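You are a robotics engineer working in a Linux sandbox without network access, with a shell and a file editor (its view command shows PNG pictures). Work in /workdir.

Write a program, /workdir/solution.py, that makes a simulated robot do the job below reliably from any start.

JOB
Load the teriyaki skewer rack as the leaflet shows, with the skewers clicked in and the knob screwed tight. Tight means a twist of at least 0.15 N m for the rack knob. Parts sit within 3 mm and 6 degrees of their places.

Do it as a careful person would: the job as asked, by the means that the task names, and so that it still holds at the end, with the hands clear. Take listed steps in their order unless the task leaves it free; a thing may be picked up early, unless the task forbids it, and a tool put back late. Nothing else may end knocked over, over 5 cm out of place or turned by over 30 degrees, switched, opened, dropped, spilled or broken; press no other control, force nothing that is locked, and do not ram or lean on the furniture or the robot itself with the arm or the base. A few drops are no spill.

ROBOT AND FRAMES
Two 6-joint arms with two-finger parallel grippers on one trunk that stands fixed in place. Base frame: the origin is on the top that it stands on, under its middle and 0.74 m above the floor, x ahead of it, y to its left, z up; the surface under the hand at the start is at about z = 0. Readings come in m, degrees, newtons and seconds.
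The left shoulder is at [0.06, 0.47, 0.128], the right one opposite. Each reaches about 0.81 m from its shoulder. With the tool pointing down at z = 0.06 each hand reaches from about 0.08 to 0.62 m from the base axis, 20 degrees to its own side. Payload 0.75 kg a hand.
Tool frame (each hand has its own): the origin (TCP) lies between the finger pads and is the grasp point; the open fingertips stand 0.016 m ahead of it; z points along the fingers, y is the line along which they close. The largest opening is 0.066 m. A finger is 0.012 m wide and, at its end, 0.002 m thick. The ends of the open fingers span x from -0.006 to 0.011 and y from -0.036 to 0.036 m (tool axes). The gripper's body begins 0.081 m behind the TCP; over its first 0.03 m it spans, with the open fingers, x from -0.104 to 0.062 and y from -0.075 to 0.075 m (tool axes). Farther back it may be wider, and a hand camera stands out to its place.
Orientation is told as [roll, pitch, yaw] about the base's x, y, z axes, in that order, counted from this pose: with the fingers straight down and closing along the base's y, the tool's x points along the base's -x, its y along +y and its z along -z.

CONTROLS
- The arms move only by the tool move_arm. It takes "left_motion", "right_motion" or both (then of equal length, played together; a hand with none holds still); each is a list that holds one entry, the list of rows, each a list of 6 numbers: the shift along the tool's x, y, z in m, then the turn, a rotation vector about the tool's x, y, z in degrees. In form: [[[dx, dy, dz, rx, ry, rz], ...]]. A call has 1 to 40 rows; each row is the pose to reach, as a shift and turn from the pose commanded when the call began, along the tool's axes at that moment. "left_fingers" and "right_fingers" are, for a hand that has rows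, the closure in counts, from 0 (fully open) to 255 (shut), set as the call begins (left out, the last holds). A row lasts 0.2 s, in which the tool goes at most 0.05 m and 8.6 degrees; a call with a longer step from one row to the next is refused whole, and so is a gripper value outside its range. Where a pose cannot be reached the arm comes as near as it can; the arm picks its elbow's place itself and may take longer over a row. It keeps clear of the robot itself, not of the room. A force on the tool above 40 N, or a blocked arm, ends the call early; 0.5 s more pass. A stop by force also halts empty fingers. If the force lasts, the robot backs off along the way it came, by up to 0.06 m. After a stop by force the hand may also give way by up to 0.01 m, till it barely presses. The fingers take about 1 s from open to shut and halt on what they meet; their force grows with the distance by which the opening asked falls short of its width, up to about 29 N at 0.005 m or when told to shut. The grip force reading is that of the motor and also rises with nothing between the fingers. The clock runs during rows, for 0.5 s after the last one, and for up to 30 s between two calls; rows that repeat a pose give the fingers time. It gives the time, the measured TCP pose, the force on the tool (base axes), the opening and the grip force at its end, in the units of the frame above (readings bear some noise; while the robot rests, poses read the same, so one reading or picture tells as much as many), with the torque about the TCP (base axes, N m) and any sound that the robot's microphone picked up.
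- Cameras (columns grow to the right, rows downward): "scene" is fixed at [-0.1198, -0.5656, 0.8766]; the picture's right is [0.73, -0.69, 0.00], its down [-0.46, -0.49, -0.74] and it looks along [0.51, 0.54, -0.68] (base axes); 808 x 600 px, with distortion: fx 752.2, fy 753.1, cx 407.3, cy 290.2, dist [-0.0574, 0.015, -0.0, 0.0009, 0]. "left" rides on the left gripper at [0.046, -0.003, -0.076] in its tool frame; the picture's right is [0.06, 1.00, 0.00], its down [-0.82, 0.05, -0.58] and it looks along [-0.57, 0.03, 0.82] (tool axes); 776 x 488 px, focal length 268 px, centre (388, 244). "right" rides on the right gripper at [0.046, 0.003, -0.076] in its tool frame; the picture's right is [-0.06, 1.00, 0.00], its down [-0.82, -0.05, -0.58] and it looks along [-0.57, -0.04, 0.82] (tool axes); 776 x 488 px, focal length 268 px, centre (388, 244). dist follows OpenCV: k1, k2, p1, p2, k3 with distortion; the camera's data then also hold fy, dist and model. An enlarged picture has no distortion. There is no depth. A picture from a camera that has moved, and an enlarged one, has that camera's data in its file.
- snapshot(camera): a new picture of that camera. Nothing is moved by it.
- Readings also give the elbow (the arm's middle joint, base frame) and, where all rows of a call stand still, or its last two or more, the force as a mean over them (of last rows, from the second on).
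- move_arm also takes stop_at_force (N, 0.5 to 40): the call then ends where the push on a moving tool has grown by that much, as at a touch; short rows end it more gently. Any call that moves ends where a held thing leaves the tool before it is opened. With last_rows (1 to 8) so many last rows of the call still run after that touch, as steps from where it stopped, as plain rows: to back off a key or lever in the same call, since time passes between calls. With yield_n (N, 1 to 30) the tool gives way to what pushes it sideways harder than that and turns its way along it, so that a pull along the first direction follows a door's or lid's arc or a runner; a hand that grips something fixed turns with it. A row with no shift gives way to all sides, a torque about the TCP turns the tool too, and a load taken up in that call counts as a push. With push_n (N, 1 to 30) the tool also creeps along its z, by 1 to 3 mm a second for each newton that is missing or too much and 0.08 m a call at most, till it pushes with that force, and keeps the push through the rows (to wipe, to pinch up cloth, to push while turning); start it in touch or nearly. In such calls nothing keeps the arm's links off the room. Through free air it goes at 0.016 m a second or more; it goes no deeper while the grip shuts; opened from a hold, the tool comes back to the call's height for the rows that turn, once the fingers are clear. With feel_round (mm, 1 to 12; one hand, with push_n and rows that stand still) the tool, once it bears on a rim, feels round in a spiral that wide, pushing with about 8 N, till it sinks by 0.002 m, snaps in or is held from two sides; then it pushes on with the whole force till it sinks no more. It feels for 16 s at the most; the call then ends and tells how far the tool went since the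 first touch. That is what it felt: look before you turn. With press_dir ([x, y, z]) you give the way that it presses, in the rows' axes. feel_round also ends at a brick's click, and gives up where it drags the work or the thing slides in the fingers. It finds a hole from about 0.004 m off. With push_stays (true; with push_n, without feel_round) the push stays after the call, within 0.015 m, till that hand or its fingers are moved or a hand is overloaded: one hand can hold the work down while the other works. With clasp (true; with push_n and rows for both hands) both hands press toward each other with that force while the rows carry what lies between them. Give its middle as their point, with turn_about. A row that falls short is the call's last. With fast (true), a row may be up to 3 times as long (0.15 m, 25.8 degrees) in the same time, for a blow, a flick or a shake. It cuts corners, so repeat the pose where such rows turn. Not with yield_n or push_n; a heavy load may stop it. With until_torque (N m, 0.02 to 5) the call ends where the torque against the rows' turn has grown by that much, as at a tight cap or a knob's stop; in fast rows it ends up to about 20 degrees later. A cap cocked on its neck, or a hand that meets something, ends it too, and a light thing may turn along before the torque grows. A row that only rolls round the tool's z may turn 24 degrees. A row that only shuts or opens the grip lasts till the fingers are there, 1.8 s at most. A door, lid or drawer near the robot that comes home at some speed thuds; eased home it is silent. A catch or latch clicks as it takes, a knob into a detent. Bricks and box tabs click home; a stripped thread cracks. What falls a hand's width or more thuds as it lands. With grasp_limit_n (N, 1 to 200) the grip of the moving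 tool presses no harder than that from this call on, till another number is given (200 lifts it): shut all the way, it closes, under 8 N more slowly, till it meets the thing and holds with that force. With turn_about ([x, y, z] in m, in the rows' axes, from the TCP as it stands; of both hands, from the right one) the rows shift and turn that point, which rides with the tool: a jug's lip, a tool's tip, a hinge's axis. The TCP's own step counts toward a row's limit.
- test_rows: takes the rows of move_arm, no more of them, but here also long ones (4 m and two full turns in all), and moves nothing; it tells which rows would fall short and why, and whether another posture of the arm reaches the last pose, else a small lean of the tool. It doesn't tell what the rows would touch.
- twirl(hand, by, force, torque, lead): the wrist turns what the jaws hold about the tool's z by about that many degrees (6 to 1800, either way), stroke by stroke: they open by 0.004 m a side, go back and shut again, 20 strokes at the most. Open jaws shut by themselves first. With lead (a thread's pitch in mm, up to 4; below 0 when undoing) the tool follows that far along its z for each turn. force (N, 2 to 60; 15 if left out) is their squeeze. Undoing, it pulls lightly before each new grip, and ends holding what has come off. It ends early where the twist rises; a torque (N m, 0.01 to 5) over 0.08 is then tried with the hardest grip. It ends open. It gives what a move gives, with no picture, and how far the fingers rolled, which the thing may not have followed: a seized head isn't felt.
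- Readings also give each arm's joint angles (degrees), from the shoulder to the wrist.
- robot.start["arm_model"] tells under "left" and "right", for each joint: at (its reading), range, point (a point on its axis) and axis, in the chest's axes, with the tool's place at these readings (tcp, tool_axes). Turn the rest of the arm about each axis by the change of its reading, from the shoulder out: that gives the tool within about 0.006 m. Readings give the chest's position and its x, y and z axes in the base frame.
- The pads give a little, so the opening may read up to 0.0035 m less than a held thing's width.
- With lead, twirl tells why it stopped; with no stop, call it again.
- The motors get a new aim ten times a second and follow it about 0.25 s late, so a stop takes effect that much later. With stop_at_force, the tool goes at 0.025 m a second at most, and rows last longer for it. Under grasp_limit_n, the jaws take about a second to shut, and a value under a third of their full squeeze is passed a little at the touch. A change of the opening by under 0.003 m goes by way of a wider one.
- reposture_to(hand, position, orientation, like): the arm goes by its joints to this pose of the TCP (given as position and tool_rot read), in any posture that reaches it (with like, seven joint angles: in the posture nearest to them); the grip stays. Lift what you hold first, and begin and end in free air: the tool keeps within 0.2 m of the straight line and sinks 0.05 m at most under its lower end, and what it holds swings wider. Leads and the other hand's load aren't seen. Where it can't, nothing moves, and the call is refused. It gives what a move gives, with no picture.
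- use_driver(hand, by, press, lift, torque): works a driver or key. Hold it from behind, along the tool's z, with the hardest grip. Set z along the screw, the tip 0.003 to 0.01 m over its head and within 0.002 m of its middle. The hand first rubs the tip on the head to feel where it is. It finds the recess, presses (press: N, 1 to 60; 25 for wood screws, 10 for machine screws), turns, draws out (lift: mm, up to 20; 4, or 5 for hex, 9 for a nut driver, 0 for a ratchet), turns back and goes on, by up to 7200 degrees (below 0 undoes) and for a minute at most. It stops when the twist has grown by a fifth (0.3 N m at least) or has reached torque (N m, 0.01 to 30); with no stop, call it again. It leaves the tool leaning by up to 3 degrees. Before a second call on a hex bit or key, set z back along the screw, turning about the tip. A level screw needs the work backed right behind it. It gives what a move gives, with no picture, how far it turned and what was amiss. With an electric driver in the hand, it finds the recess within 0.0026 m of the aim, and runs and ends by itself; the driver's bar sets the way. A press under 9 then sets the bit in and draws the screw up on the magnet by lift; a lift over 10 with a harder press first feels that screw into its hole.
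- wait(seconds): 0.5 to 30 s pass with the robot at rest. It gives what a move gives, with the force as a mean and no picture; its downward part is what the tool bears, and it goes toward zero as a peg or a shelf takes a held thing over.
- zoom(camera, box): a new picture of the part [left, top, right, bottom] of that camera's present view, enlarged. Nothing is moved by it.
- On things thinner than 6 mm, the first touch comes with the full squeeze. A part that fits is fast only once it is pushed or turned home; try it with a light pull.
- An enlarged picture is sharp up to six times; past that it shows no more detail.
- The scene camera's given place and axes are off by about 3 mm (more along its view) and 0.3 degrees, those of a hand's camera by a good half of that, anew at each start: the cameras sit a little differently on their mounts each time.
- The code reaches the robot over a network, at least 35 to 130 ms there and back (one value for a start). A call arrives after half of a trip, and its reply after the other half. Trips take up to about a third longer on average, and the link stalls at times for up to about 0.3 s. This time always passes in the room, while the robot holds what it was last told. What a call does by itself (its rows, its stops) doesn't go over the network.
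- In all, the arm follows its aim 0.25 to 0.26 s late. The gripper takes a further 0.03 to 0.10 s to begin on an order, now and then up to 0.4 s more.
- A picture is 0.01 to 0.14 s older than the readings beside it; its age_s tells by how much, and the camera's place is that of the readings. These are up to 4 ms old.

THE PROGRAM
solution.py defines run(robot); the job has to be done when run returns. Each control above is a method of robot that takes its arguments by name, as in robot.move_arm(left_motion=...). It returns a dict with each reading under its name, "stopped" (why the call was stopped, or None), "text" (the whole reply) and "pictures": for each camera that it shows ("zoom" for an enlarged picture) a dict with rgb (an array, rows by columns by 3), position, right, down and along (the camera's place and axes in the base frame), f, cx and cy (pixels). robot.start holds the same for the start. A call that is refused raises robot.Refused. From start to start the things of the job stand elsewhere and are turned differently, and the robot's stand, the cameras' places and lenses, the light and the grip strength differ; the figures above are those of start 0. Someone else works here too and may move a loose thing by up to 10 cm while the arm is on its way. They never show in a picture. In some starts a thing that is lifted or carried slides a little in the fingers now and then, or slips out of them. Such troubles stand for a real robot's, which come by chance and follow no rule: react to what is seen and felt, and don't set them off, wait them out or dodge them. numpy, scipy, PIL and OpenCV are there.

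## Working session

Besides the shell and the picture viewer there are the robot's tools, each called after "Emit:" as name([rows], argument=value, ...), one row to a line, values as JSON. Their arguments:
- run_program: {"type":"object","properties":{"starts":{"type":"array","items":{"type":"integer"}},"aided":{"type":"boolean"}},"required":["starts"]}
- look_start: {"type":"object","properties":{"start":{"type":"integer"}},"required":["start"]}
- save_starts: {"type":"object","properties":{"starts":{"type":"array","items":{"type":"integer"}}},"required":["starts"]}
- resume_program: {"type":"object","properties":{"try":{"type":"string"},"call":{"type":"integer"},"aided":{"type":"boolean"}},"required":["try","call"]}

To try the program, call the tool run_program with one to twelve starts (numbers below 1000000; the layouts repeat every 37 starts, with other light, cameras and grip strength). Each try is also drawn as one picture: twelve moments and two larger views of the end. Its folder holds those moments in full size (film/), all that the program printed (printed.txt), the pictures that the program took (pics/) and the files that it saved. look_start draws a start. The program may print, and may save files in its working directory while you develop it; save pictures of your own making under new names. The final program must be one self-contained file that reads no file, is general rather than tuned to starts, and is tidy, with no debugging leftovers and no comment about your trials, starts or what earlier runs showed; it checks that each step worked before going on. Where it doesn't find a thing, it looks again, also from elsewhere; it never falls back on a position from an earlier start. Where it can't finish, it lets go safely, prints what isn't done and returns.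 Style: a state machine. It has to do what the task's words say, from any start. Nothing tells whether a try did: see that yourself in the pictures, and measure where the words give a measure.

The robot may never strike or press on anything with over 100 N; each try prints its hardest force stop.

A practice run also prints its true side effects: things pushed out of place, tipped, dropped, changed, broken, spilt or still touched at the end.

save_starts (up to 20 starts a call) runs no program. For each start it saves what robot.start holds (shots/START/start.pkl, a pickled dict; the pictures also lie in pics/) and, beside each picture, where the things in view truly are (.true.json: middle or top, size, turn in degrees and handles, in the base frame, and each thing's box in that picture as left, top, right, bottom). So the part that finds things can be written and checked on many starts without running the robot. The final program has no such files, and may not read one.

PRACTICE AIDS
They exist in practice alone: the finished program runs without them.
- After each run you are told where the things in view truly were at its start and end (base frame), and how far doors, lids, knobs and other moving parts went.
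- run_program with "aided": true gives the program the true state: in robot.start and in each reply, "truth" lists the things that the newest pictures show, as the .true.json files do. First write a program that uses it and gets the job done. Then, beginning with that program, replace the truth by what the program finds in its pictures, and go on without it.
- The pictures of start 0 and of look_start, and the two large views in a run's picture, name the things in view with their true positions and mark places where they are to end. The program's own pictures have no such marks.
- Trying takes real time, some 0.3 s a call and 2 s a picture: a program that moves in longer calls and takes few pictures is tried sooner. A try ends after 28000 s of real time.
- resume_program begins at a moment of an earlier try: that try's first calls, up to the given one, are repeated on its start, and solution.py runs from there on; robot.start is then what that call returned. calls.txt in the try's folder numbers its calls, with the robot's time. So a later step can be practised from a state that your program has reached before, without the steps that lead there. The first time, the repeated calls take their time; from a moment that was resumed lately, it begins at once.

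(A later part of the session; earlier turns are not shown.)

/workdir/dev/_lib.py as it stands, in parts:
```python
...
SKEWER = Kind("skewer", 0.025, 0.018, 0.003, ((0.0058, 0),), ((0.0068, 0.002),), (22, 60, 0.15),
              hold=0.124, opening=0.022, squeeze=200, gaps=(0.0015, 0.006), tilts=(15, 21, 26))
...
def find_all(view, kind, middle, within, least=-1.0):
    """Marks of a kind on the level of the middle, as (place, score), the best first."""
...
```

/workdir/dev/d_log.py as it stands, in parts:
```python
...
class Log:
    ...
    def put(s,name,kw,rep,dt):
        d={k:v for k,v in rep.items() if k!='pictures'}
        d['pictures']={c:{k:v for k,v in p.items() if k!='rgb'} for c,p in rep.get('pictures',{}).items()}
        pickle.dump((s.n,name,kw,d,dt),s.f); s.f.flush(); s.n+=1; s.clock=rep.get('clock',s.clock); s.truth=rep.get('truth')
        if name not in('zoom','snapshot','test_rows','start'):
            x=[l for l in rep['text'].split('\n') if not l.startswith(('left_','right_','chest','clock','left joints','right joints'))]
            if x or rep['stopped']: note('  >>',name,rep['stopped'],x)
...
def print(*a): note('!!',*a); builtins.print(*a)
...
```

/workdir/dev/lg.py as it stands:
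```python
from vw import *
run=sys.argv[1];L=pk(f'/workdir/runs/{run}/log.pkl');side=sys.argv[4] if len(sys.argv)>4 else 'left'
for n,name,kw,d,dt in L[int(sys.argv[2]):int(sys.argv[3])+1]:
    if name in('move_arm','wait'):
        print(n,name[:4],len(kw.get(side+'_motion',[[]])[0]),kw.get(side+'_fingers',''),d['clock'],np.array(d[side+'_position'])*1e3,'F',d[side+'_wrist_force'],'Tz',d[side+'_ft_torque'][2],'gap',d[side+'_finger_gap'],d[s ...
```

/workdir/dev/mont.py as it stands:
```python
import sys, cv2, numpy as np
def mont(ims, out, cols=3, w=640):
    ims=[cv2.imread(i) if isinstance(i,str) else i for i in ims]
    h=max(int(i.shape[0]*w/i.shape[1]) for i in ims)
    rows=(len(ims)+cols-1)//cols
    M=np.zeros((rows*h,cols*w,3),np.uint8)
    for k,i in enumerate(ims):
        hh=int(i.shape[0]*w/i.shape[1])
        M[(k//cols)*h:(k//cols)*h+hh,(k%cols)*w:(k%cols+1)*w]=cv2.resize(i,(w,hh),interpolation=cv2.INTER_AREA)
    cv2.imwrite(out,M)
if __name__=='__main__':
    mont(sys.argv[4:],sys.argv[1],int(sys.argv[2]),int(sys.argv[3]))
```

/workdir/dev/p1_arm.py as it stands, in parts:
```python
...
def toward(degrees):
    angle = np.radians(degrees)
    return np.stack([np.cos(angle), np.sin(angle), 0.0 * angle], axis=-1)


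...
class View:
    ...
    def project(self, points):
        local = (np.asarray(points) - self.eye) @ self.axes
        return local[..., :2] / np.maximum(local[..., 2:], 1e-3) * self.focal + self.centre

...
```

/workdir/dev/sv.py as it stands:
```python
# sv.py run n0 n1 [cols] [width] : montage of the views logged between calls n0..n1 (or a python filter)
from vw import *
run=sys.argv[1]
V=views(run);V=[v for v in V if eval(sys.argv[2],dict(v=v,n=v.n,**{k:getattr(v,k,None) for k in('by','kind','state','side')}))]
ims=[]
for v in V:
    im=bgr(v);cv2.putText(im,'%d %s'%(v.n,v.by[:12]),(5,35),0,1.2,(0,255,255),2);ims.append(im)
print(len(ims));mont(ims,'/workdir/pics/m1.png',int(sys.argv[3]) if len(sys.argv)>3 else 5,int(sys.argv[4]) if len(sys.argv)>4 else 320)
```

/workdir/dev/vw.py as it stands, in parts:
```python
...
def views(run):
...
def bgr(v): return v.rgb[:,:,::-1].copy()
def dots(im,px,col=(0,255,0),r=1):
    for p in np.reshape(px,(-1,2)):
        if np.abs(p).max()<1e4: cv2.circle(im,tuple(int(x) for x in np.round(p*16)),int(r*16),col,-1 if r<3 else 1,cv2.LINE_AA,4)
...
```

```bash
cd /workdir; sed -i "/None \['stops so far[^']*'\]$/d" runs/029_*/out.txt; sed -i "s/'left joints','right joints'))/'stops so far'))/" dev/d_log.py; cat > dev/o.sh <<'E'
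#!/bin/bash
# o.sh run n0 n1 [extra exclude regex]
awk -v a=$2 -v b=$3 '{n=substr($1,2)+0; if(n>=a&&n<=b)print}' /workdir/runs/$1/out.txt | grep -vE "   down \[|rod [012]|seat [012]|measure rack|${4:-zzzz}" | sed 's/  */ /g' | cut -c1-190 | head -${H:-70}
E
chmod +x dev/o.sh; dev/o.sh 029_start2 50 300 "measure|at grasp"
```

```text
[54] calibrated left [2.1999825937309622e-07, 0.004673748626500556, -0.0049015316635349845, -0.0005788155313078364, 0.0014616026301075336, -0.08034429802836116, -0.00032302599004420987, -0.0
[56] seen kn(208,155)
[58] seen br(382,-9) ch(382,127)
[60] seen sk(410,283) sk(410,368) sk(410,325)
[62] seen sp(509,434) sk(410,366)
[64] seen ch(252,403) ch(255,331) ch(324,406) ch(321,478) ch(249,475) ch(327,334) sk(411,366)
[66] seen ch(327,334) ch(324,406) ch(255,331) ch(252,403)
[72] rack [358.28 143.92 31.8 ] -1.77 2.85
[72] ===== 20 skewer 0 clock 127.8 real 157
[74] grasp left [410.28 282.64 25. ] 15 25
[76] seen sk(410,325) sk(410,283)
[94] truth skewer rack [360. 144. 94.] [57.01 15.45 99.97] tilt 0 yaw -133
[94] held [ 32.79 0. 119.16] [-0.61 0.49 0.16] 0.42 0.0029
[94] socket [-0.22 1.44 0. ] 0.3
[102] over socket [ 0.58 0.21 20.77]
[107] lags 0.6/2 -0.7/2 1.6/2 4.0/8 6.4/7
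[107] in socket [ 1.3 -1.61 14.78] [-0.2 -0.8 7.4]
[109] truth skewer rack [360. 144. 94.] [ 54.07 15.04 101.31] tilt 0 yaw -133
[109] held [ 32.18 0.49 119.32] [ 5.27 -0.35 -1.42] 0.46 0.0034
[109] socket [0.41 0.72 0. ] 0.26
[114] over socket [ 0.29 0.05 20.08]
[125] >> move_arm None ['heard: snap']
[125] lags 0.8/1 -0.4/0 -0.3/1 0.9/4 -0.8/1 -0.2/1 1.7/-0 1.1/1 -0.1/2 1.0/1 1.5/6
[125] in socket [ 0.47 0.37 -5.24] [ 1.4 -1.7 6.3]
[133] ===== 19 skewer 1 clock 197.4 real 214
[135] grasp left [410.32 325.44 25. ] 15 75
[137] seen sk(410,368) sk(410,325)
[157] truth skewer rack [360. 144. 94.] [-37.38 47.73 101.04] tilt 0 yaw -129
[157] held [ 32.71 0. 120.74] [ 1.57 0.38 -0.42] 0.44 0.0031
[157] socket [0.19 0.6 0. ] 0.28
[161] over socket [ 0.33 -0.32 20.57]
[170] >> move_arm None ['heard: snap']
[170] lags 0.2/3 0.9/5 0.6/2 0.5/2 0.1/2 0.6/2 0.9/1 0.5/1 1.7/6
[170] in socket [1.17 0.63 0.03] [1.2 0.1 6.4]
[178] ===== 18 skewer 2 clock 252.9 real 263
[180] grasp left [409.8 367.54 25. ] 15 0
[182] seen sk(411,367)
[200] truth skewer rack [360. 144. 94.] [-11.85 -55.49 102.08] tilt 0 yaw -142
[200] held [ 30.72 0. 120.64] [ 3.66 0.42 -0.98] 0.36 0.0034
[200] socket [-0. 0.45 0. ] 0.3
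[224] over socket [ 0.75 -0.89 22.5 ]
[226] lags 2.3/13 4.8/14
[226] in socket [ 0.95 -0.79 22.4 ] [ 0.7 0. 14.1]
[228] truth skewer rack [360. 144. 94.] [ -9.81 -54.95 97.81] tilt 0 yaw -142
[228] held [ 34.39 0.42 119.66] [ 5.81 1.71 -1.45] 0.38 0.0034
[228] socket [0.33 0.46 0. ] 0.32
[231] over socket [ 0.44 0.16 21.09]
[242] lags 0.9/1 -0.3/3 -1.2/2 -0.4/2 -0.4/2 0.7/2 -0.6/2 0.5/2 2.1/8 4.4/9 6.6/11
[242] in socket [ 2.6 -1.98 1.98] [ 2.3 -2.1 10.7]
[244] truth skewer rack [360. 144. 94.] [ -2.48 -52.88 100.37] tilt 0 yaw -142
[244] held [ 40.2 2.13 118.21] [ 6.38 -0.34 -1.67] 0.3 0.0034
[244] socket [0.29 0.04 0. ] 0.33
[252] over socket [-0. -0.02 21.37]
[263] lags -0.7/2 -0.4/0 2.0/1 1.3/2 2.3/0 0.4/2 1.0/0 1.9/0 1.9/1 4.2/7 6.5/8
[263] in socket [ 2.16 -1.76 1.95] [ 0.8 -0.8 8.4]
[263] !! seat_skewer: the skewer does not click in
[273] lags 1.9/3 4.2/7 6.5/8
[273] set down [ 1.87 -0.86 21.33]
[283] rack [358.48 144.8 32.35] -1.78 2.39
[291] ===== 18 skewer 2 clock 379.4 real 378
[293] grasp left [409.33 367.62 26.31] 15 0
[295] seen mu(408,372)
[297] seen ch(327,334) sp(509,435) mu(407,370)
[297] !! approach: the skewer is not where it was
```

```bash
cd /workdir; for s in 1 121 7; do echo == $s; grep -B6 "has slid" runs/029_start$s/out.txt | grep -E "truth|held|slid|at grasp" | sed 's/  */ /g' | cut -c1-150; done; cd dev; python lg.py 029_start1 332 345; grep -n "recover: stop" ../runs/029_start121/out.txt | cut -c1-20
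```

```text
== 1
[255] at grasp [ 0.48 0.44 -0.29] [-0.2 -1.2 1.9]
[258] truth chicken chunk [169. 339. 20.] [8.68 2.35 8.08] tilt 0 yaw -45
[258] held [-0.73 0. -3.31] [ 3.16 0.9 -0.86] 0.22 0.0392
[262] truth chicken chunk [403. 48. 227.] [ -0.25 -10.45 8.65] tilt 0 yaw -45
[262] held [-0.73 0. -3.31] [ 3.78 1.44 -1.04] 0.28 0.0392
[262] !! thread: the chicken has slid in the fingers
[320] at grasp [-0.15 -0.33 -0.02] [-1. -1. 2.1]
[323] truth chicken chunk [165. 340. 20.] [7.34 1.96 9.3 ] tilt 0 yaw -50
[323] held [-0.96 -0. -2.68] [ 3.15 1.01 -0.84] 0.23 0.0382
[327] truth chicken chunk [404. 45. 226.] [ -1.18 -10.86 10.57] tilt 0 yaw -51
[327] held [-0.96 -0. -2.68] [ 3.75 1.55 -1.02] 0.28 0.0382
[327] !! thread: the chicken has slid in the fingers
== 121
[220] at grasp [ 0.26 -0.75 0.7 ] [ 0.1 -0.8 3.1]
[223] truth chicken chunk [232. 453. 20.] [ 6.23 3.41 10.05] tilt 0 yaw -14
[223] held [-1.53 -0. -2.01] [ 1.13 1.38 -0.3 ] 0.32 0.0387
[227] truth chicken chunk [388. 96. 222.] [ 4.75 1.06 11.42] tilt 1 yaw -5
[227] held [-0.4 1.38 -2.31] [-1.4 -7.5 0.37] 0.27 0.0372
[227] !! thread: the chicken has slid in the fingers
[286] at grasp [-0.85 -0.6 -0.2 ] [ 1.2 -0.4 2.3]
[289] truth chicken chunk [232. 450. 20.] [0.69 7.78 8.79] tilt 0 yaw -86
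[289] held [-0.94 -0. -3.07] [-0.56 1.38 0.15] 0.23 0.0343
[293] truth chicken chunk [394. 96. 219.] [3.83 0.81 9.99] tilt 1 yaw -86
[293] held [-0.94 -0. -3.07] [-1.25 -6.41 0.33] 0.31 0.0343
[293] !! thread: the chicken has slid in the fingers
[731] at grasp [ 0.45 -0.15 0.35] [ 0.4 -1.2 2.6]
[734] truth chicken chunk [312. 389. 20.] [ 6.06 -0.01 10.46] tilt 0 yaw 131
[734] held [ 0.05 -0. -2.75] [-1.47 1.84 0.4 ] 0.39 0.0382
[738] truth chicken chunk [301. 147. 223.] [ 2.7 -0.37 10.26] tilt 0 yaw 132
[738] held [-1.43 1.84 -2.35] [-2.73 -7.24 0.75] 0.31 0.0382
[738] !! thread: the chicken has slid in the fingers
[1678] at grasp [ 1. 0.42 -1.35] [ 0.1 -1.5 2.4]
[1684] truth broccoli crown [389. 96. 135.] [ 50.23 -10.77 100.68] tilt 0 yaw 30
[1684] held [-1.68 -0. -0.38] [-3.81 1.22 0.01] 0.52 0.0282
[1684] !! seat_knob: the knob has slid in the fingers
== 7
[236] at grasp [ 0.09 0.89 -0.1 ] [0.5 0. 2.6]
[239] truth chicken chunk [190. 378. 20.] [ 3.98 8.67 10.06] tilt 0 yaw -87
[239] held [ 0.1 -0. -3.18] [ 2.4 -6.97 -0.67] 0.19 0.0345
[243] truth chicken chunk [387. 100. 227.] [ 4.02 -8.98 11.19] tilt 1 yaw -88
[243] held [ 0.1 -0. -3.18] [ 3. 1.92 -0.81] 0.22 0.0345
[243] !! thread: the chicken has slid in the fingers
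332 move 2  434.4 [158.7 341.9  39.5] F [-1.0, -0.3, 3.0] Tz -0.07 gap 0.0382 14.0 
333 move 2  435.3 [158.4 342.1  37.5] F [-0.2, -1.0, 2.0] Tz -0.06 gap 0.0382 14.0 
334 move 2  436.3 [158.7 341.3  34.5] F [-0.5, -0.5, 1.6] Tz -0.06 gap 0.0382 14.4 
335 move 2  437.2 [158.3 341.7  31.7] F [0.4, -1.7, 1.4] Tz -0.02 gap 0.0382 14.4 
336 move 2  438.2 [159.4 341.9  29.9] F [-1.3, 1.0, 0.4] Tz -0.01 gap 0.0382 13.8 
337 move 2  439.1 [159.2 342.5  27.7] F [-0.3, 1.4, 7.0] Tz -0.07 gap 0.0382 13.9 
338 move 2  440.1 [159.1 342.3  26.4] F [-2.3, 2.0, 10.5] Tz 0.03 gap 0.0383 14.4 
339 move 2  441.1 [159.2 342.2  25.3] F [-2.4, 0.3, 16.3] Tz 0.02 gap 0.0383 14.3 
340 move 2  442.0 [159.2 342.2  25.1] F [-3.1, 1.6, 28.6] Tz 0.05 gap 0.0382 14.0 
341 move 2  443.0 [159.2 342.1  25.3] F [-0.7, 0.5, 5.4] Tz -0.07 gap 0.0382 14.0 ['stopped in row 2 (left hand): the force on the tool passed i']
342 move 14  446.4 [159.3 338.2 234.9] F [-1.6, 1.8, -3.6] Tz -0.02 gap 0.0382 14.5 
343 move 10  448.9 [159.7 340.   77.4] F [0.4, -0.5, 1.7] Tz -0.04 gap 0.0382 14.6 
344 move 5  450.5 [159.5 340.7  49.8] F [1.0, -0.4, 1.4] Tz -0.01 gap 0.0382 13.7 
345 move 2  451.4 [159.  340.1  43.6] F [-0.2, -1.1, 2.1] Tz 0.07 gap 0.0382 14.2 
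103:[307] !! recover
```

```bash
cd /workdir/dev; cat > t1.py <<'E'
from vw import *
ims=[]
for s,ns in ((1,(258,262)),(121,(223,227,293,738)),(7,(239,243)),(2,(200,228,244,295))):
    for v in views('029_start%d'%s):
        if v.n in ns:
            im=bgr(v);cv2.putText(im,'%d/%d'%(s,v.n),(5,35),0,1.2,(0,255,255),2);ims.append(im)
mont(ims,'/workdir/pics/m1.png',4,480)
E
python t1.py
```

```text
(no output)
```

View /workdir/pics/m1.png

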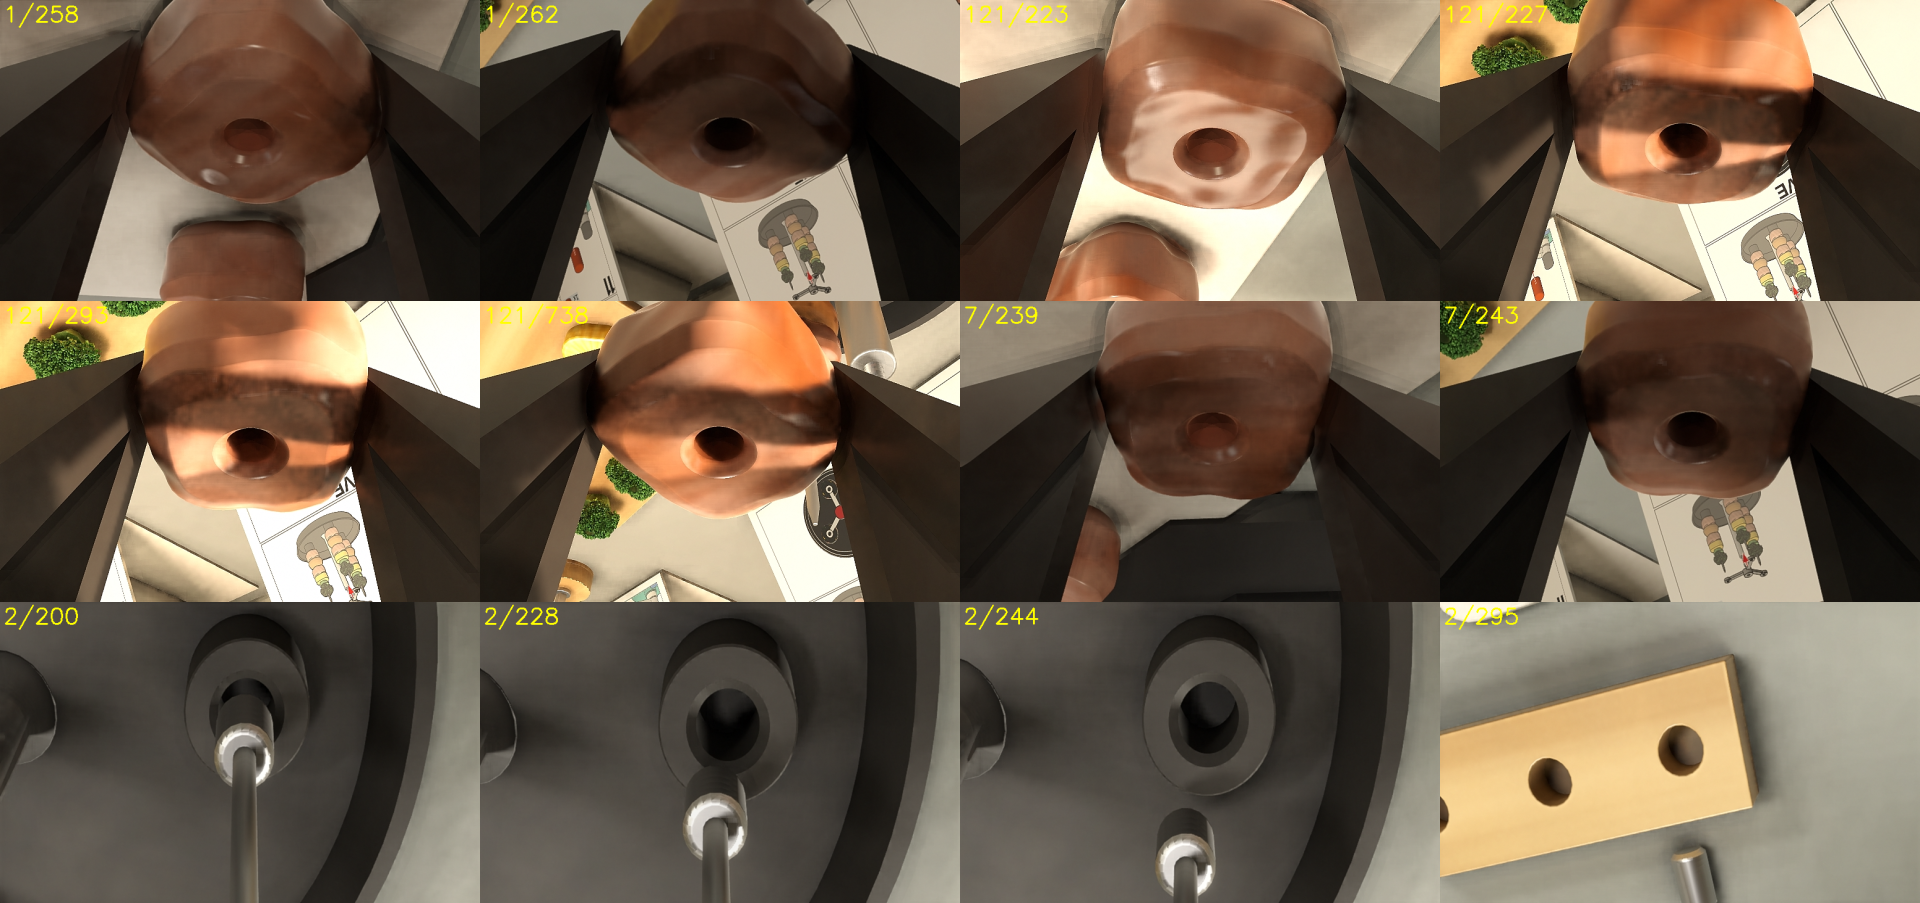

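```bash
cd /workdir/dev; cat > t1.py <<'E'
from vw import *
ims=[]
H={94:(32.79,0,119.16),109:(32.18,.49,119.32),200:(30.72,0,120.64),228:(34.39,.42,119.66),244:(40.2,2.13,118.21)}
for v in views('029_start2'):
    if v.n in H:
        g=v.tcp+v.tool_axes@np.array(H[v.n])/1e3
        im=bgr(v);a=toward(np.arange(0,360,15.))
        dots(im,v.project(g+.0058*a),(255,0,0))
        P=list(find_all(v,SKEWER._replace(surround=(),hues=None),g,.02))[:3]
        print(v.n,v.tcp*1e3,[(((p-g)@v.tool_axes*1e3).round(1),round(s,2)) for p,s in P])
        dots(im,v.project(P[0][0]+.0058*a))
        ims.append(im[:,188:588])
mont(ims,'/workdir/pics/m1.png',5,380)
E
python t1.py; python lg.py 029_start2 197 227 | cut -c1-80
```

```text
94 [385.63  90.79 193.97] [(array([-0.6,  0.5,  0.2]), 0.42), (array([ 0.1,  0.4, -0. ]), 0.42), (array([-0.1, -1.1,  0. ]), 0.25)]
109 [383.93  93.23 195.31] [(array([ 5.3, -0.4, -1.4]), 0.46), (array([ 4.8, -1.9, -1.3]), 0.25), (array([-12.2,  -7.5,   3.3]), 0.24)]
200 [386.6  194.12 196.08] [(array([ 3.7,  0.4, -1. ]), 0.36), (array([10.9, -0.8, -2.9]), 0.23), (array([11.1,  1.2, -3. ]), 0.22)]
228 [387.98 192.3  191.81] [(array([-10.2,  -0.3,   2.5]), 0.43), (array([ 5.8,  1.7, -1.4]), 0.38), (array([ 6.2,  0.5, -1.6]), 0.29)]
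244 [392.14 186.07 194.37] [(array([-15.9,  -1.7,   4.2]), 0.41), (array([ 7.7,  1.7, -2. ]), 0.39), (array([ 7.9, -0.3, -2.1]), 0.34)]
197 move 11  277.0 [396.8 281.8 233.5] F [-3.5, 2.1, -2.1] Tz 0.06 gap 0.0034 33
198 move 7  279.0 [386.7 194.5 234.3] F [-4.1, 3.9, -3.4] Tz -0.06 gap 0.0034 33
199 move 6  280.8 [386.8 195.9 194.8] F [-0.6, -0.6, 2.4] Tz -0.01 gap 0.0034 33
201 move 2  281.9 [390.3 192.5 188.1] F [-0.9, -1.4, 2.0] Tz 0.05 gap 0.0034 33.
202 move 2  282.9 [390.6 192.2 183.5] F [0.2, -1.0, 5.4] Tz -0.04 gap 0.0034 33.
203 move 2  283.8 [391.3 191.4 183.2] F [2.4, -1.4, 9.7] Tz -0.01 gap 0.0034 33.
204 move 2  284.8 [390.6 192.2 183.2] F [1.5, -2.3, 12.6] Tz 0.06 gap 0.0034 33.
205 move 2  285.8 [390.2 192.2 183.2] F [2.4, -2.0, 15.4] Tz 0.04 gap 0.0034 32.
206 move 2  286.8 [389.2 192.8 182.9] F [-1.4, 1.6, 15.3] Tz 0.01 gap 0.0034 33.
207 move 2  287.8 [388.4 194.1 183. ] F [-3.3, 3.1, 1.4] Tz 0.03 gap 0.0034 33.1
208 move 2  288.7 [388.2 193.7 182.9] F [2.9, -3.5, 6.9] Tz 0.07 gap 0.0034 33.1
209 move 2  289.7 [391.8 191.1 182.6] F [-0.1, 1.2, 15.5] Tz -0.03 gap 0.0034 33
210 move 2  290.7 [391.3 191.  182.3] F [2.1, -2.8, 18.4] Tz 0.04 gap 0.0034 33.
211 move 2  291.7 [390.8 191.5 180.8] F [0.9, -1.4, 18.1] Tz -0.02 gap 0.0034 32
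212 move 2  292.7 [389.1 192.9 178.2] F [1.9, -0.5, 19.0] Tz -0.05 gap 0.0034 33
213 move 2  293.7 [385.4 195.7 177.9] F [-3.8, 2.4, 0.5] Tz 0.04 gap 0.0034 33.1
214 move 2  294.6 [388.7 194.3 178. ] F [1.2, -2.0, 3.4] Tz -0.04 gap 0.0034 33.
215 move 2  295.6 [387.8 194.6 177.8] F [3.3, -1.8, 7.4] Tz 0.03 gap 0.0034 32.8
216 move 2  296.6 [390.1 192.  177.8] F [-3.2, 3.2, 8.7] Tz 0.08 gap 0.0034 32.8
217 move 2  297.6 [390.4 192.4 177.7] F [0.0, 1.3, 12.2] Tz -0.04 gap 0.0034 33.
218 move 2  298.6 [390.2 192.1 177.7] F [0.0, 1.1, 11.8] Tz 0.06 gap 0.0034 33.0
219 move 2  299.6 [386.7 195.7 181.9] F [-1.9, 2.8, -3.4] Tz -0.06 gap 0.0034 32
220 move 2  300.6 [388.1 193.4 179.7] F [2.5, -1.0, 1.9] Tz -0.08 gap 0.0034 33.
221 move 2  301.6 [388.5 192.2 177.6] F [-0.6, -0.5, 2.7] Tz -0.05 gap 0.0034 32
222 move 2  302.5 [390.1 192.6 177.6] F [-0.2, -0.1, 8.6] Tz -0.06 gap 0.0034 32
223 move 2  303.5 [389.8 191.5 177.7] F [1.5, -1.4, 10.0] Tz 0.08 gap 0.0034 32.
224 move 2  304.5 [390.  192.  177.6] F [1.7, -0.8, 13.2] Tz -0.03 gap 0.0034 32
225 move 2  305.5 [389.9 192.5 177.5] F [1.5, -0.8, 13.1] Tz 0.0 gap 0.0034 32.7
226 move 2  306.5 [390.2 192.1 177.5] F [0.7, 0.0, 14.1] Tz -0.07 gap 0.0034 33.
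227 move 3  307.7 [387.9 193.7 190.3] F [-1.6, 2.0, -3.4] Tz -0.08 gap 0.0034 33
```

View /workdir/pics/m1.png

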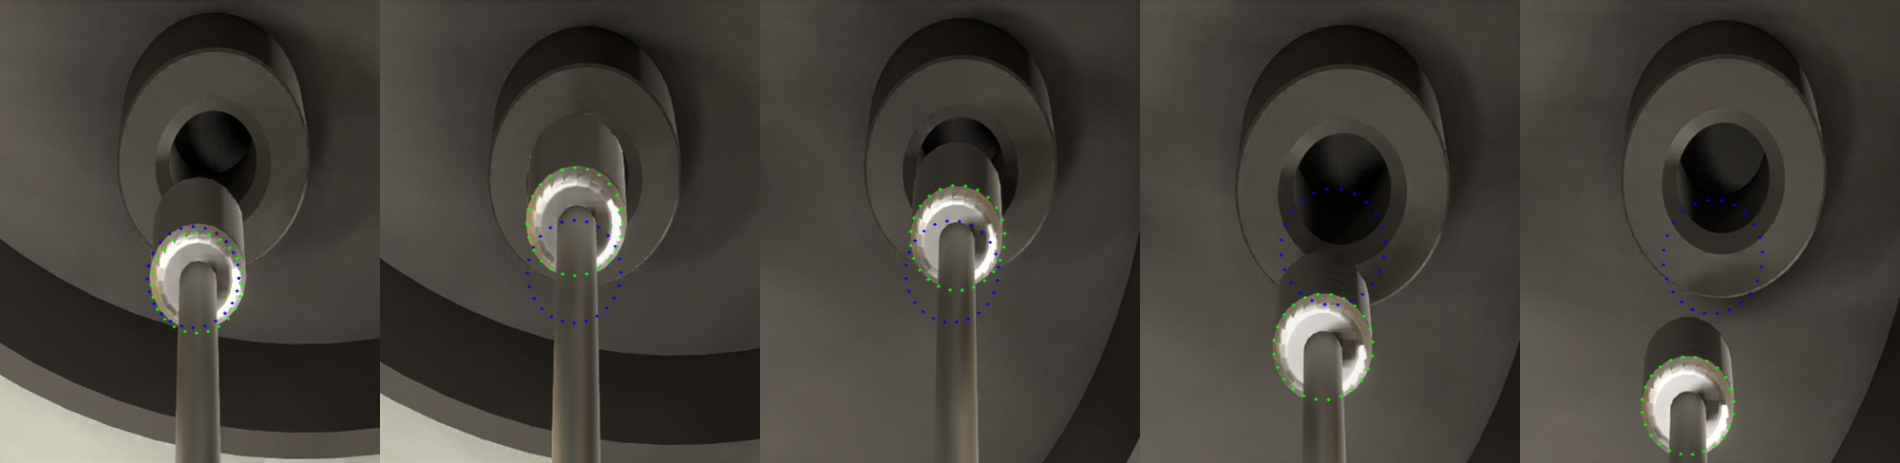

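```bash
cd /workdir/dev; ./o.sh 029_start3 935 1142 "rack \[|lags" ; python lg.py 029_start3 1030 1037 right| cut -c1-90;python lg.py 029_start3 1099 1105 right| cut -c1-90;  python sv.py 029_start3 "n>940 and (by in ('look_at_held','approach') or n in (983,1137))" 5 384
```

```text
[936] grasp left [410.96 -16.67 45. ] 15 0
[938] seen br(428,-22)
[943] measure broccoli [427.66 -21.89 45.48] [0.76 0.73] 0.01
[943] measure broccoli [427.66 -21.88 45.46] [0.76 0.73] 0.01
[949] at grasp [-0.77 0.15 -0.18] [ 7.7 -10.2 -1. ]
[952] truth broccoli crown [416. -25. 29.] [ 4.49 -9.04 11.42] tilt 0 yaw 172
[952] held [-2.32 0. -4.95] [ 1.67 -0.75 -0.45] 0.71 0.0371
[956] truth broccoli crown [425. 98. 224.] [ 5.1 -7.67 11.37] tilt 0 yaw 173
[956] held [-0.65 -0.75 -5.4 ] [-0.01 0.08 0. ] 0.68 0.0371
[957] truth broccoli crown [425. 98. 224.] [ 5.11 -7.67 11.37] tilt 0 yaw 173
[957] rod ahead [0. 0. 0.] [0. 0. 0.] 0.72
[961] over tip [-0.15 -0.19 2.75] [ 5.4 -6.2 1.8]
[968] on tip [ -0.65 0.25 -18.68] [ 2.4 -2.4 2.5] 0.15444334735434018
[978] pile [-2. -0.12 0. ] 0.53
[978] ===== 4 broccoli 1 clock 1231.2 real 1184
[981] grasp left [402.05 -79.53 45. ] 23 0
[983] seen br(423,-96)
[985] seen br(416,-166) br(422,-93)
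[985] !! approach: the broccoli is not where it was
[1007] ===== 4 broccoli 1 clock 1268.7 real 1215
[1011] grasp right [421.63 -93.04 45. ] 15 0
[1013] seen br(417,-92)
[1018] measure broccoli [416.52 -92.51 42.84] [0.73 0.77] 0.21
[1018] measure broccoli [416.59 -92.49 42.81] [0.77 0.8 ] 0.2
[1028] at grasp [ 0.3 -0.09 -0.35] [0.2 2.2 1.6]
[1031] truth broccoli crown [411. -95. 29.] [5.58 2.2 8.52] tilt 0 yaw 120
[1031] held [-0.26 0. -5.22] [-0.41 0.59 0.11] 0.74 0.0367
[1036] >> move_arm stopped in row 5 (right hand): the held thing left the tool; the commanded pose is now the measured one ['stopped in row 5 (right hand): the held thing left the tool; the 
[1036] !! ferry: stopped in row 5 (right hand): the held thing left the tool; the commanded pose is now the measured one
[1059] ===== 4 broccoli 1 clock 1344.5 real 1277
[1063] grasp right [ 415.71 -165.99 45. ] 15 50
[1065] seen br(411,-164)
[1070] measure broccoli [ 410.71 -164.89 43.16] [0.7 0.69] 0.2
[1070] measure broccoli [ 410.72 -164.98 43.39] [0.72 0.72] 0.2
[1075] at grasp [ 0.27 -0.13 0.57] [0.6 0.6 1.7]
[1078] truth broccoli crown [ 403. -167. 29.] [ 1.3 6.35 10.47] tilt 0 yaw 122
[1078] held [-0.74 -0. -4.2 ] [-1.31 0.63 0.36] 0.68 0.0367
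[1104] >> move_arm stopped in row 2 (right hand): the held thing left the tool; the commanded pose is now the measured one ['stopped in row 2 (right hand): the held thing left the tool; the 
[1104] !! ferry: stopped in row 2 (right hand): the held thing left the tool; the commanded pose is now the measured one
[1127] ===== 4 broccoli 1 clock 1438.8 real 1343
[1129] seen 
[1131] seen sp(428,470) sk(418,369)
[1133] seen kn(230,110) br(231,68)
[1133] ===== 4 broccoli 1 clock 1450.8 real 1356
[1135] grasp left [230.95 68.47 45. ] 15 -50
[1137] seen br(214,68)
[1142] measure broccoli [214.6 66.71 27.47] [0.38 0.33] 0.09
[1142] !! approach: the broccoli cannot be measured
1030 wait 0  1296.5 [ 414.6 -100.7   34.3] F [1.5, 1.5, -0.6] Tz -0.02 gap 0.0367 14.3 
1032 move 10  1299.3 [ 414.8 -100.7   77.6] F [0.0, 0.6, -3.6] Tz 0.02 gap 0.0367 14.9 
1034 move 18  1303.5 [283.2 -17.  233.1] F [-3.2, -7.3, -3.6] Tz 0.06 gap 0.0367 13.4 
1035 move 10  1306.2 [286.9 -22.3  89. ] F [-1.3, 0.3, 2.6] Tz 0.01 gap 0.0367 14.0 
1036 move 5  1308.1 [287.8 -21.5  60.9] F [1.9, 2.1, 1.9] Tz 0.02 gap 0.0 2.3 ['stopped in
1037 move 1 193 1309.4 [286.  -19.3  63.4] F [-0.3, 0.7, -2.8] Tz -0.02 gap 0.0162 0.1 
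1099 move 2  1396.9 [287.1 -18.6  55.6] F [6.4, 6.1, 32.0] Tz -0.06 gap 0.0307 14.3 
1100 move 2  1397.9 [287.2 -19.1  54.9] F [7.0, 5.6, 32.8] Tz 0.13 gap 0.0307 13.7 
1101 move 2  1398.9 [277.4 -29.1  44.4] F [4.2, 1.8, 14.1] Tz 0.1 gap 0.0312 14.5 
1102 move 3  1400.1 [277.  -27.7  43.8] F [2.1, 0.3, 20.8] Tz -0.04 gap 0.0314 14.5 
1103 move 2  1401.1 [276.7 -26.   43.6] F [-1.1, -1.8, 18.7] Tz -0.13 gap 0.0314 14.4 
1104 move 2  1402.2 [277.8 -28.5  24.9] F [2.8, 3.9, 2.3] Tz 0.0 gap 0.0036 0.9 ['stopped 
1105 move 1 179 1403.0 [276.3 -27.8  28.3] F [0.1, 0.3, -2.7] Tz 0.04 gap 0.0196 0.0 
14
```

View /workdir/pics/m1.png

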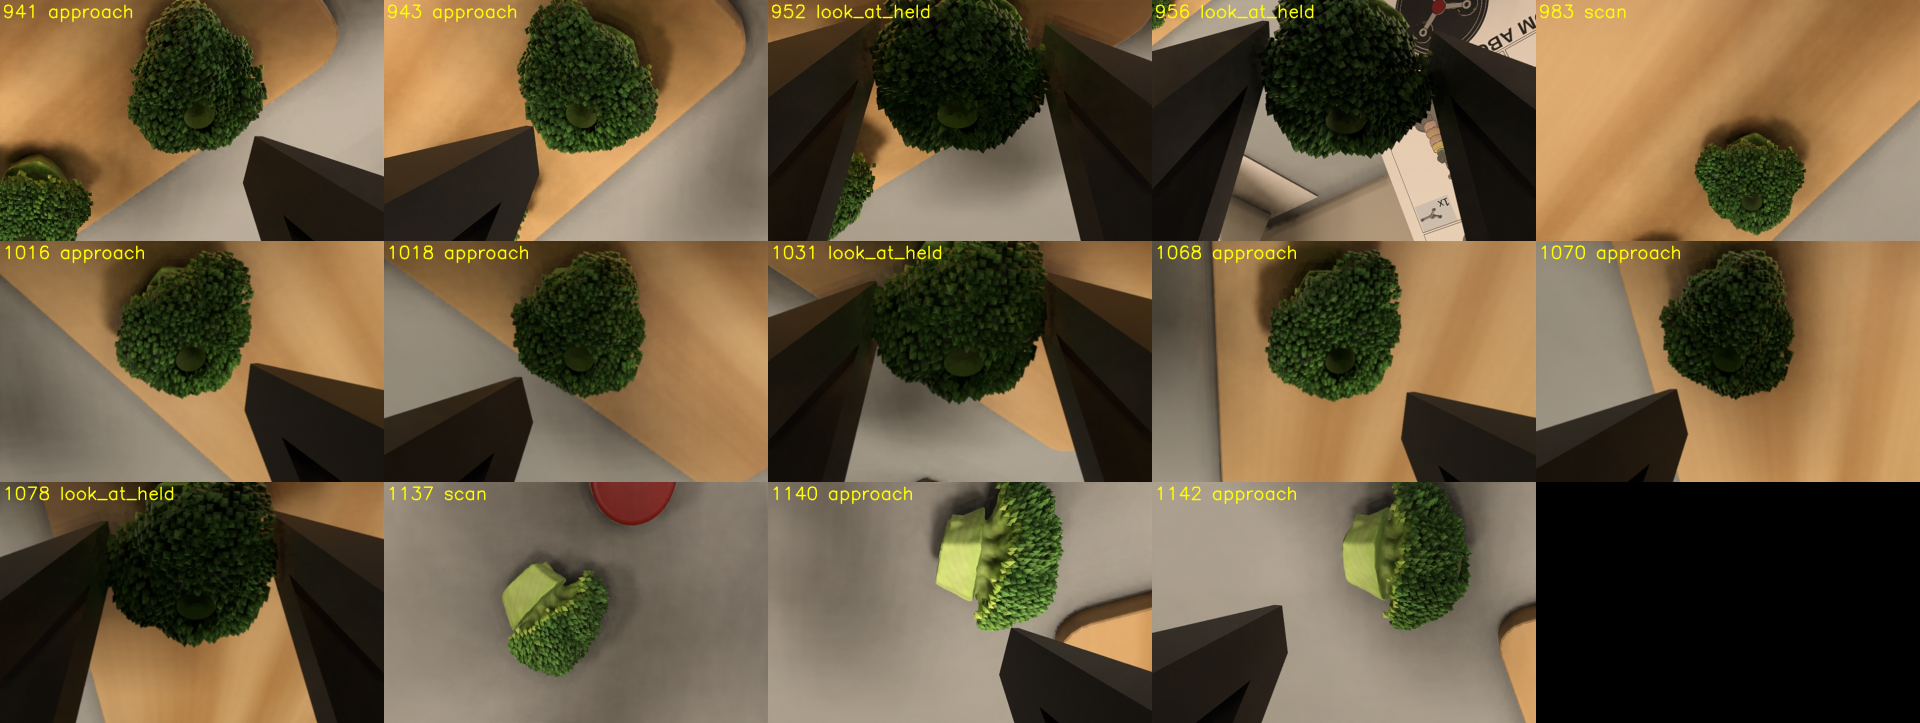

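```bash
cd /workdir/dev; H=32 ./o.sh 029_start1 1040 1175 "rack \[|lags|truth|at grasp|tip|ahead" ; echo; grep -B4 "pineapple cannot\|pineapple is not" ../runs/029_start121/out.txt | sed 's/  */ /g'; echo; H=28 ./o.sh 029_start121 1465 1530 "rack \[|truth|measure|spokes"; ./o.sh 029_start121 1590 1607 "truth"
```

```text
[1044] held [-0.42 -0. 2.91] [ 1.38 0.06 -0.37] 0.54 0.037
[1048] held [0.96 0.06 2.54] [ 0.16 0.1 -0.04] 0.77 0.037
[1071] pile [-1.34 -0.51 0. ] 0.42
[1071] ===== 6 pineapple 2 clock 1318.3 real 1155
[1075] grasp right [ 305.64 -228.58 26. ] 15 0
[1077] seen pi(306,-229)
[1082] measure pineapple [ 306.46 -228.06 24.52] [0.49 0.43] 0.08
[1082] measure pineapple [ 306.44 -228.07 24.56] [0.44 0.4 ] 0.08
[1090] held [ 1.34 -0. 3.83] [-1.45 0.07 0.4 ] 0.58 0.0375
[1105] set down [ 0.84 3.06 -2.19]
[1109] ===== 6 pineapple 2 clock 1368.5 real 1190
[1112] grasp left [238.36 -51.42 27.17] 15 0
[1114] seen 
[1116] seen br(380,-70) br(363,-128) mu(238,-29)
[1116] !! approach: the pineapple is not where it was
[1138] ===== 6 pineapple 2 clock 1412.0 real 1231
[1140] seen kn(245,69)
[1142] seen 
[1144] seen kn(246,69)
[1146] seen sp(554,407)
[1148] seen 
[1150] seen 
[1153] seen br(377,-84) kn(248,59)
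[1155] seen kn(248,59) pi(238,-41)
[1155] ===== 6 pineapple 2 clock 1450.9 real 1268
[1158] grasp left [237.87 -41.08 26. ] 15 0
[1160] seen 
[1162] seen br(380,-69) mu(238,-29)
[1162] !! approach: the pineapple is not where it was

[872] ===== 8 pineapple 0 clock 1202.5 real 1097
[874] grasp left [414.25 327.91 26. ] 15 0
[876] seen pi(414,329) pi(414,368)
[881] measure pineapple [414.16 327.02 30.39] [0.03 0.07] 0.04
[881] !! approach: the pineapple cannot be measured
--
[903] ===== 8 pineapple 0 clock 1243.8 real 1128
[905] grasp left [414.44 368.15 26. ] 15 0
[907] seen mu(413,372)
[909] seen sp(493,466) mu(414,372)
[909] !! approach: the pineapple is not where it was

[1467] hub [-1.38 0.5 -2.66]
[1467] ===== 1 knob None clock 1964.0 real 1927
[1469] grasp left [160.39 128.21 21.43] 0 0
[1471] seen kn(160,131)
[1481] at grasp [-0.67 0.08 -0.08] [0.3 0. 2. ]
[1486] held [-0.78 0. 0.89] [0.27 1.47 0. ] 0.48 0.0282
[1487] tops [0.6 0.3 0.07]
[1496] lags -0.4/7 2.1/4 4.4/10 6.9/9
[1496] stud top [0.2 0.33 2.21] [-1.3 1.1 8.9]
[1514] lags -0.6/2 1.5/2 3.6/10 5.7/14
[1514] seek 0 [0.32 0.08 2.83] [ 2.7 -2.7 13.6]
[1515] seek 50 [ 0.52 -0.22 2.89] [-4.8 4.1 -1. ]
[1516] seek 100 [ 0.62 -0.12 2.81] [ 2. -1.7 11.8]
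[1517] seek 150 [ 0.62 -0.12 2.82] [ 4. -4.2 11.1]
[1518] seek 200 [0.41 0.08 2.82] [ 2.6 -3.2 8.1]
[1519] seek 250 [0.01 0.18 3.1 ] [-3.3 5.7 -1.1]
[1520] seek 300 [ 0.01 -0.12 3.1 ] [-4.7 5.6 -0.3]
[1521] seek 350 [ 0.51 -0.61 2.89] [-5.8 6.5 -0.7]
[1522] seek 400 [ 0.61 -0.71 2.89] [-0.2 -1.4 7.4]
[1523] seek 450 [ 0.71 -0.71 2.99] [ 4. -5. 7.1]
[1524] seek 500 [0.02 0.08 2.83] [ 6. -6.2 3.9]
[1525] seek 550 [0.01 0.18 2.8 ] [ 2.4 -2.3 8.9]
[1526] seek 600 [-0.09 0.18 2.79] [ 2.2 -1.2 8.8]
[1527] seek 650 [-0.1 -0.41 2.86] [-2.5 4.4 -0.3]
[1528] seek 700 [ 0.3 -1.11 3.29] [-4.7 4.6 3.6]
[1529] seek 750 [ 0.82 -1.31 3.33] [-5.2 3.1 2. ]
[1530] seek 800 [ 0.82 -1.21 3.23] [ 0.5 -2.6 6.7]
[1597] lags 1.1/3 1.4/3 3.6/7 5.8/10
[1597] stud top [-0.07 0.09 0.7 ] [ 2. 0.8 10.2]
[1604] lags 0.8/1 3.2/12 5.6/13
[1604] seek 0 [0.35 0.44 3.03] [ 1.6 -1.7 12.6]
[1605] seek 50 [0.55 0.05 3.2 ] [-5.3 4.3 0. ]
[1606] seek 100 [0.65 0.04 3.12] [ 2.8 -2.9 10.7]
[1607] seek 150 [0.64 0.04 3.11] [ 4.6 -5.2 11.2]
```

```bash
cd /workdir/dev; cat > pm.py <<'E'
# pm.py cols width run:n,n run:n ...
from vw import *
ims=[]
for a in sys.argv[3:]:
    run,ns=a.split(':');ns=eval('[%s]'%ns)
    for v in views(run):
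        if v.n in ns:
            im=bgr(v);cv2.putText(im,'%s/%d'%(run.split('start')[1],v.n),(5,35),0,1.2,(0,255,255),2);ims.append(im)
mont(ims,'/workdir/pics/m1.png',int(sys.argv[1]),int(sys.argv[2]))
E
python pm.py 4 440 029_start1:1114,1116,1155,1160 029_start121:1465,1486,1684,876; ./o.sh 029_start121 1531 1543 | cut -c1-40 | tr '\n' ' '; python lg.py 029_start121 1488 1500 | cut -c1-70
```

```text
[1531] seek 850 [0.42 1.48 3.09] [ 5. -7 [1532] seek 900 [0.32 1.68 2.99] [ 5.5 - [1533] seek 950 [0.12 1.68 3.09] [-0.1 3 [1534] seek 1000 [0.42 0.79 2.97] [-4. 6 [1535] seek 1050 [ 0.71 -0.41 3.2 ] [-5. [1536] seek 1100 [ 1.11 -0.91 3.18] [-6. [1537] seek 1150 [ 1.21 -0.91 3.21] [ 4. [1538] seek 1200 [1.13 0.18 3.03] [ 5.2  [1539] seek 1250 [-0.17 1.88 2.89] [ 5.9 [1540] seek 1300 [-0.38 2.08 2.77] [ 2.6 [1541] seek 1350 [-0.08 1.28 2.86] [-3.7 [1542] seek 1400 [ 0.4 -0.91 3.09] [-5.6 [1543] !! seat_knob: the knob does not f 1488 move 2  1995.6 [361.2 147.7 224.2] F [6.6, -5.9, 3.3] Tz -0.07 ga
1489 move 2  1996.7 [360.3 147.8 220.3] F [5.2, -5.8, 2.3] Tz 0.02 gap
1490 move 2  1997.7 [360.6 147.6 214.2] F [5.7, -7.0, 2.0] Tz 0.05 gap
1491 move 2  1998.7 [360.8 148.1 214.3] F [4.8, -5.5, 1.8] Tz 0.03 gap
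1492 move 2  1999.8 [360.  148.9 213.2] F [4.7, -5.7, 2.5] Tz -0.03 ga
1493 move 2  2000.8 [360.2 148.8 210.4] F [4.7, -3.9, 7.4] Tz -0.12 ga
1494 move 2  2001.8 [360.1 148.8 210.4] F [5.4, -5.8, 4.1] Tz 0.04 gap
1495 move 2  2002.9 [360.1 149.  210.3] F [2.3, -0.6, 10.5] Tz 0.0 gap
1496 move 2  2003.9 [360.1 149.  210.3] F [-1.3, 1.1, 8.9] Tz 0.08 gap
1497 move 3  2005.1 [365.3 149.8 225.1] F [-6.1, 5.7, -4.2] Tz 0.01 ga
1498 move 2  2006.2 [365.6 150.4 219. ] F [6.7, -6.5, 2.5] Tz 0.05 gap
1499 move 2  2007.2 [365.5 149.7 215. ] F [0.9, -1.6, 1.4] Tz 0.01 gap
1500 move 2  2008.3 [367.2 151.2 213.8] F [4.4, -3.4, 1.2] Tz 0.04 gap
```

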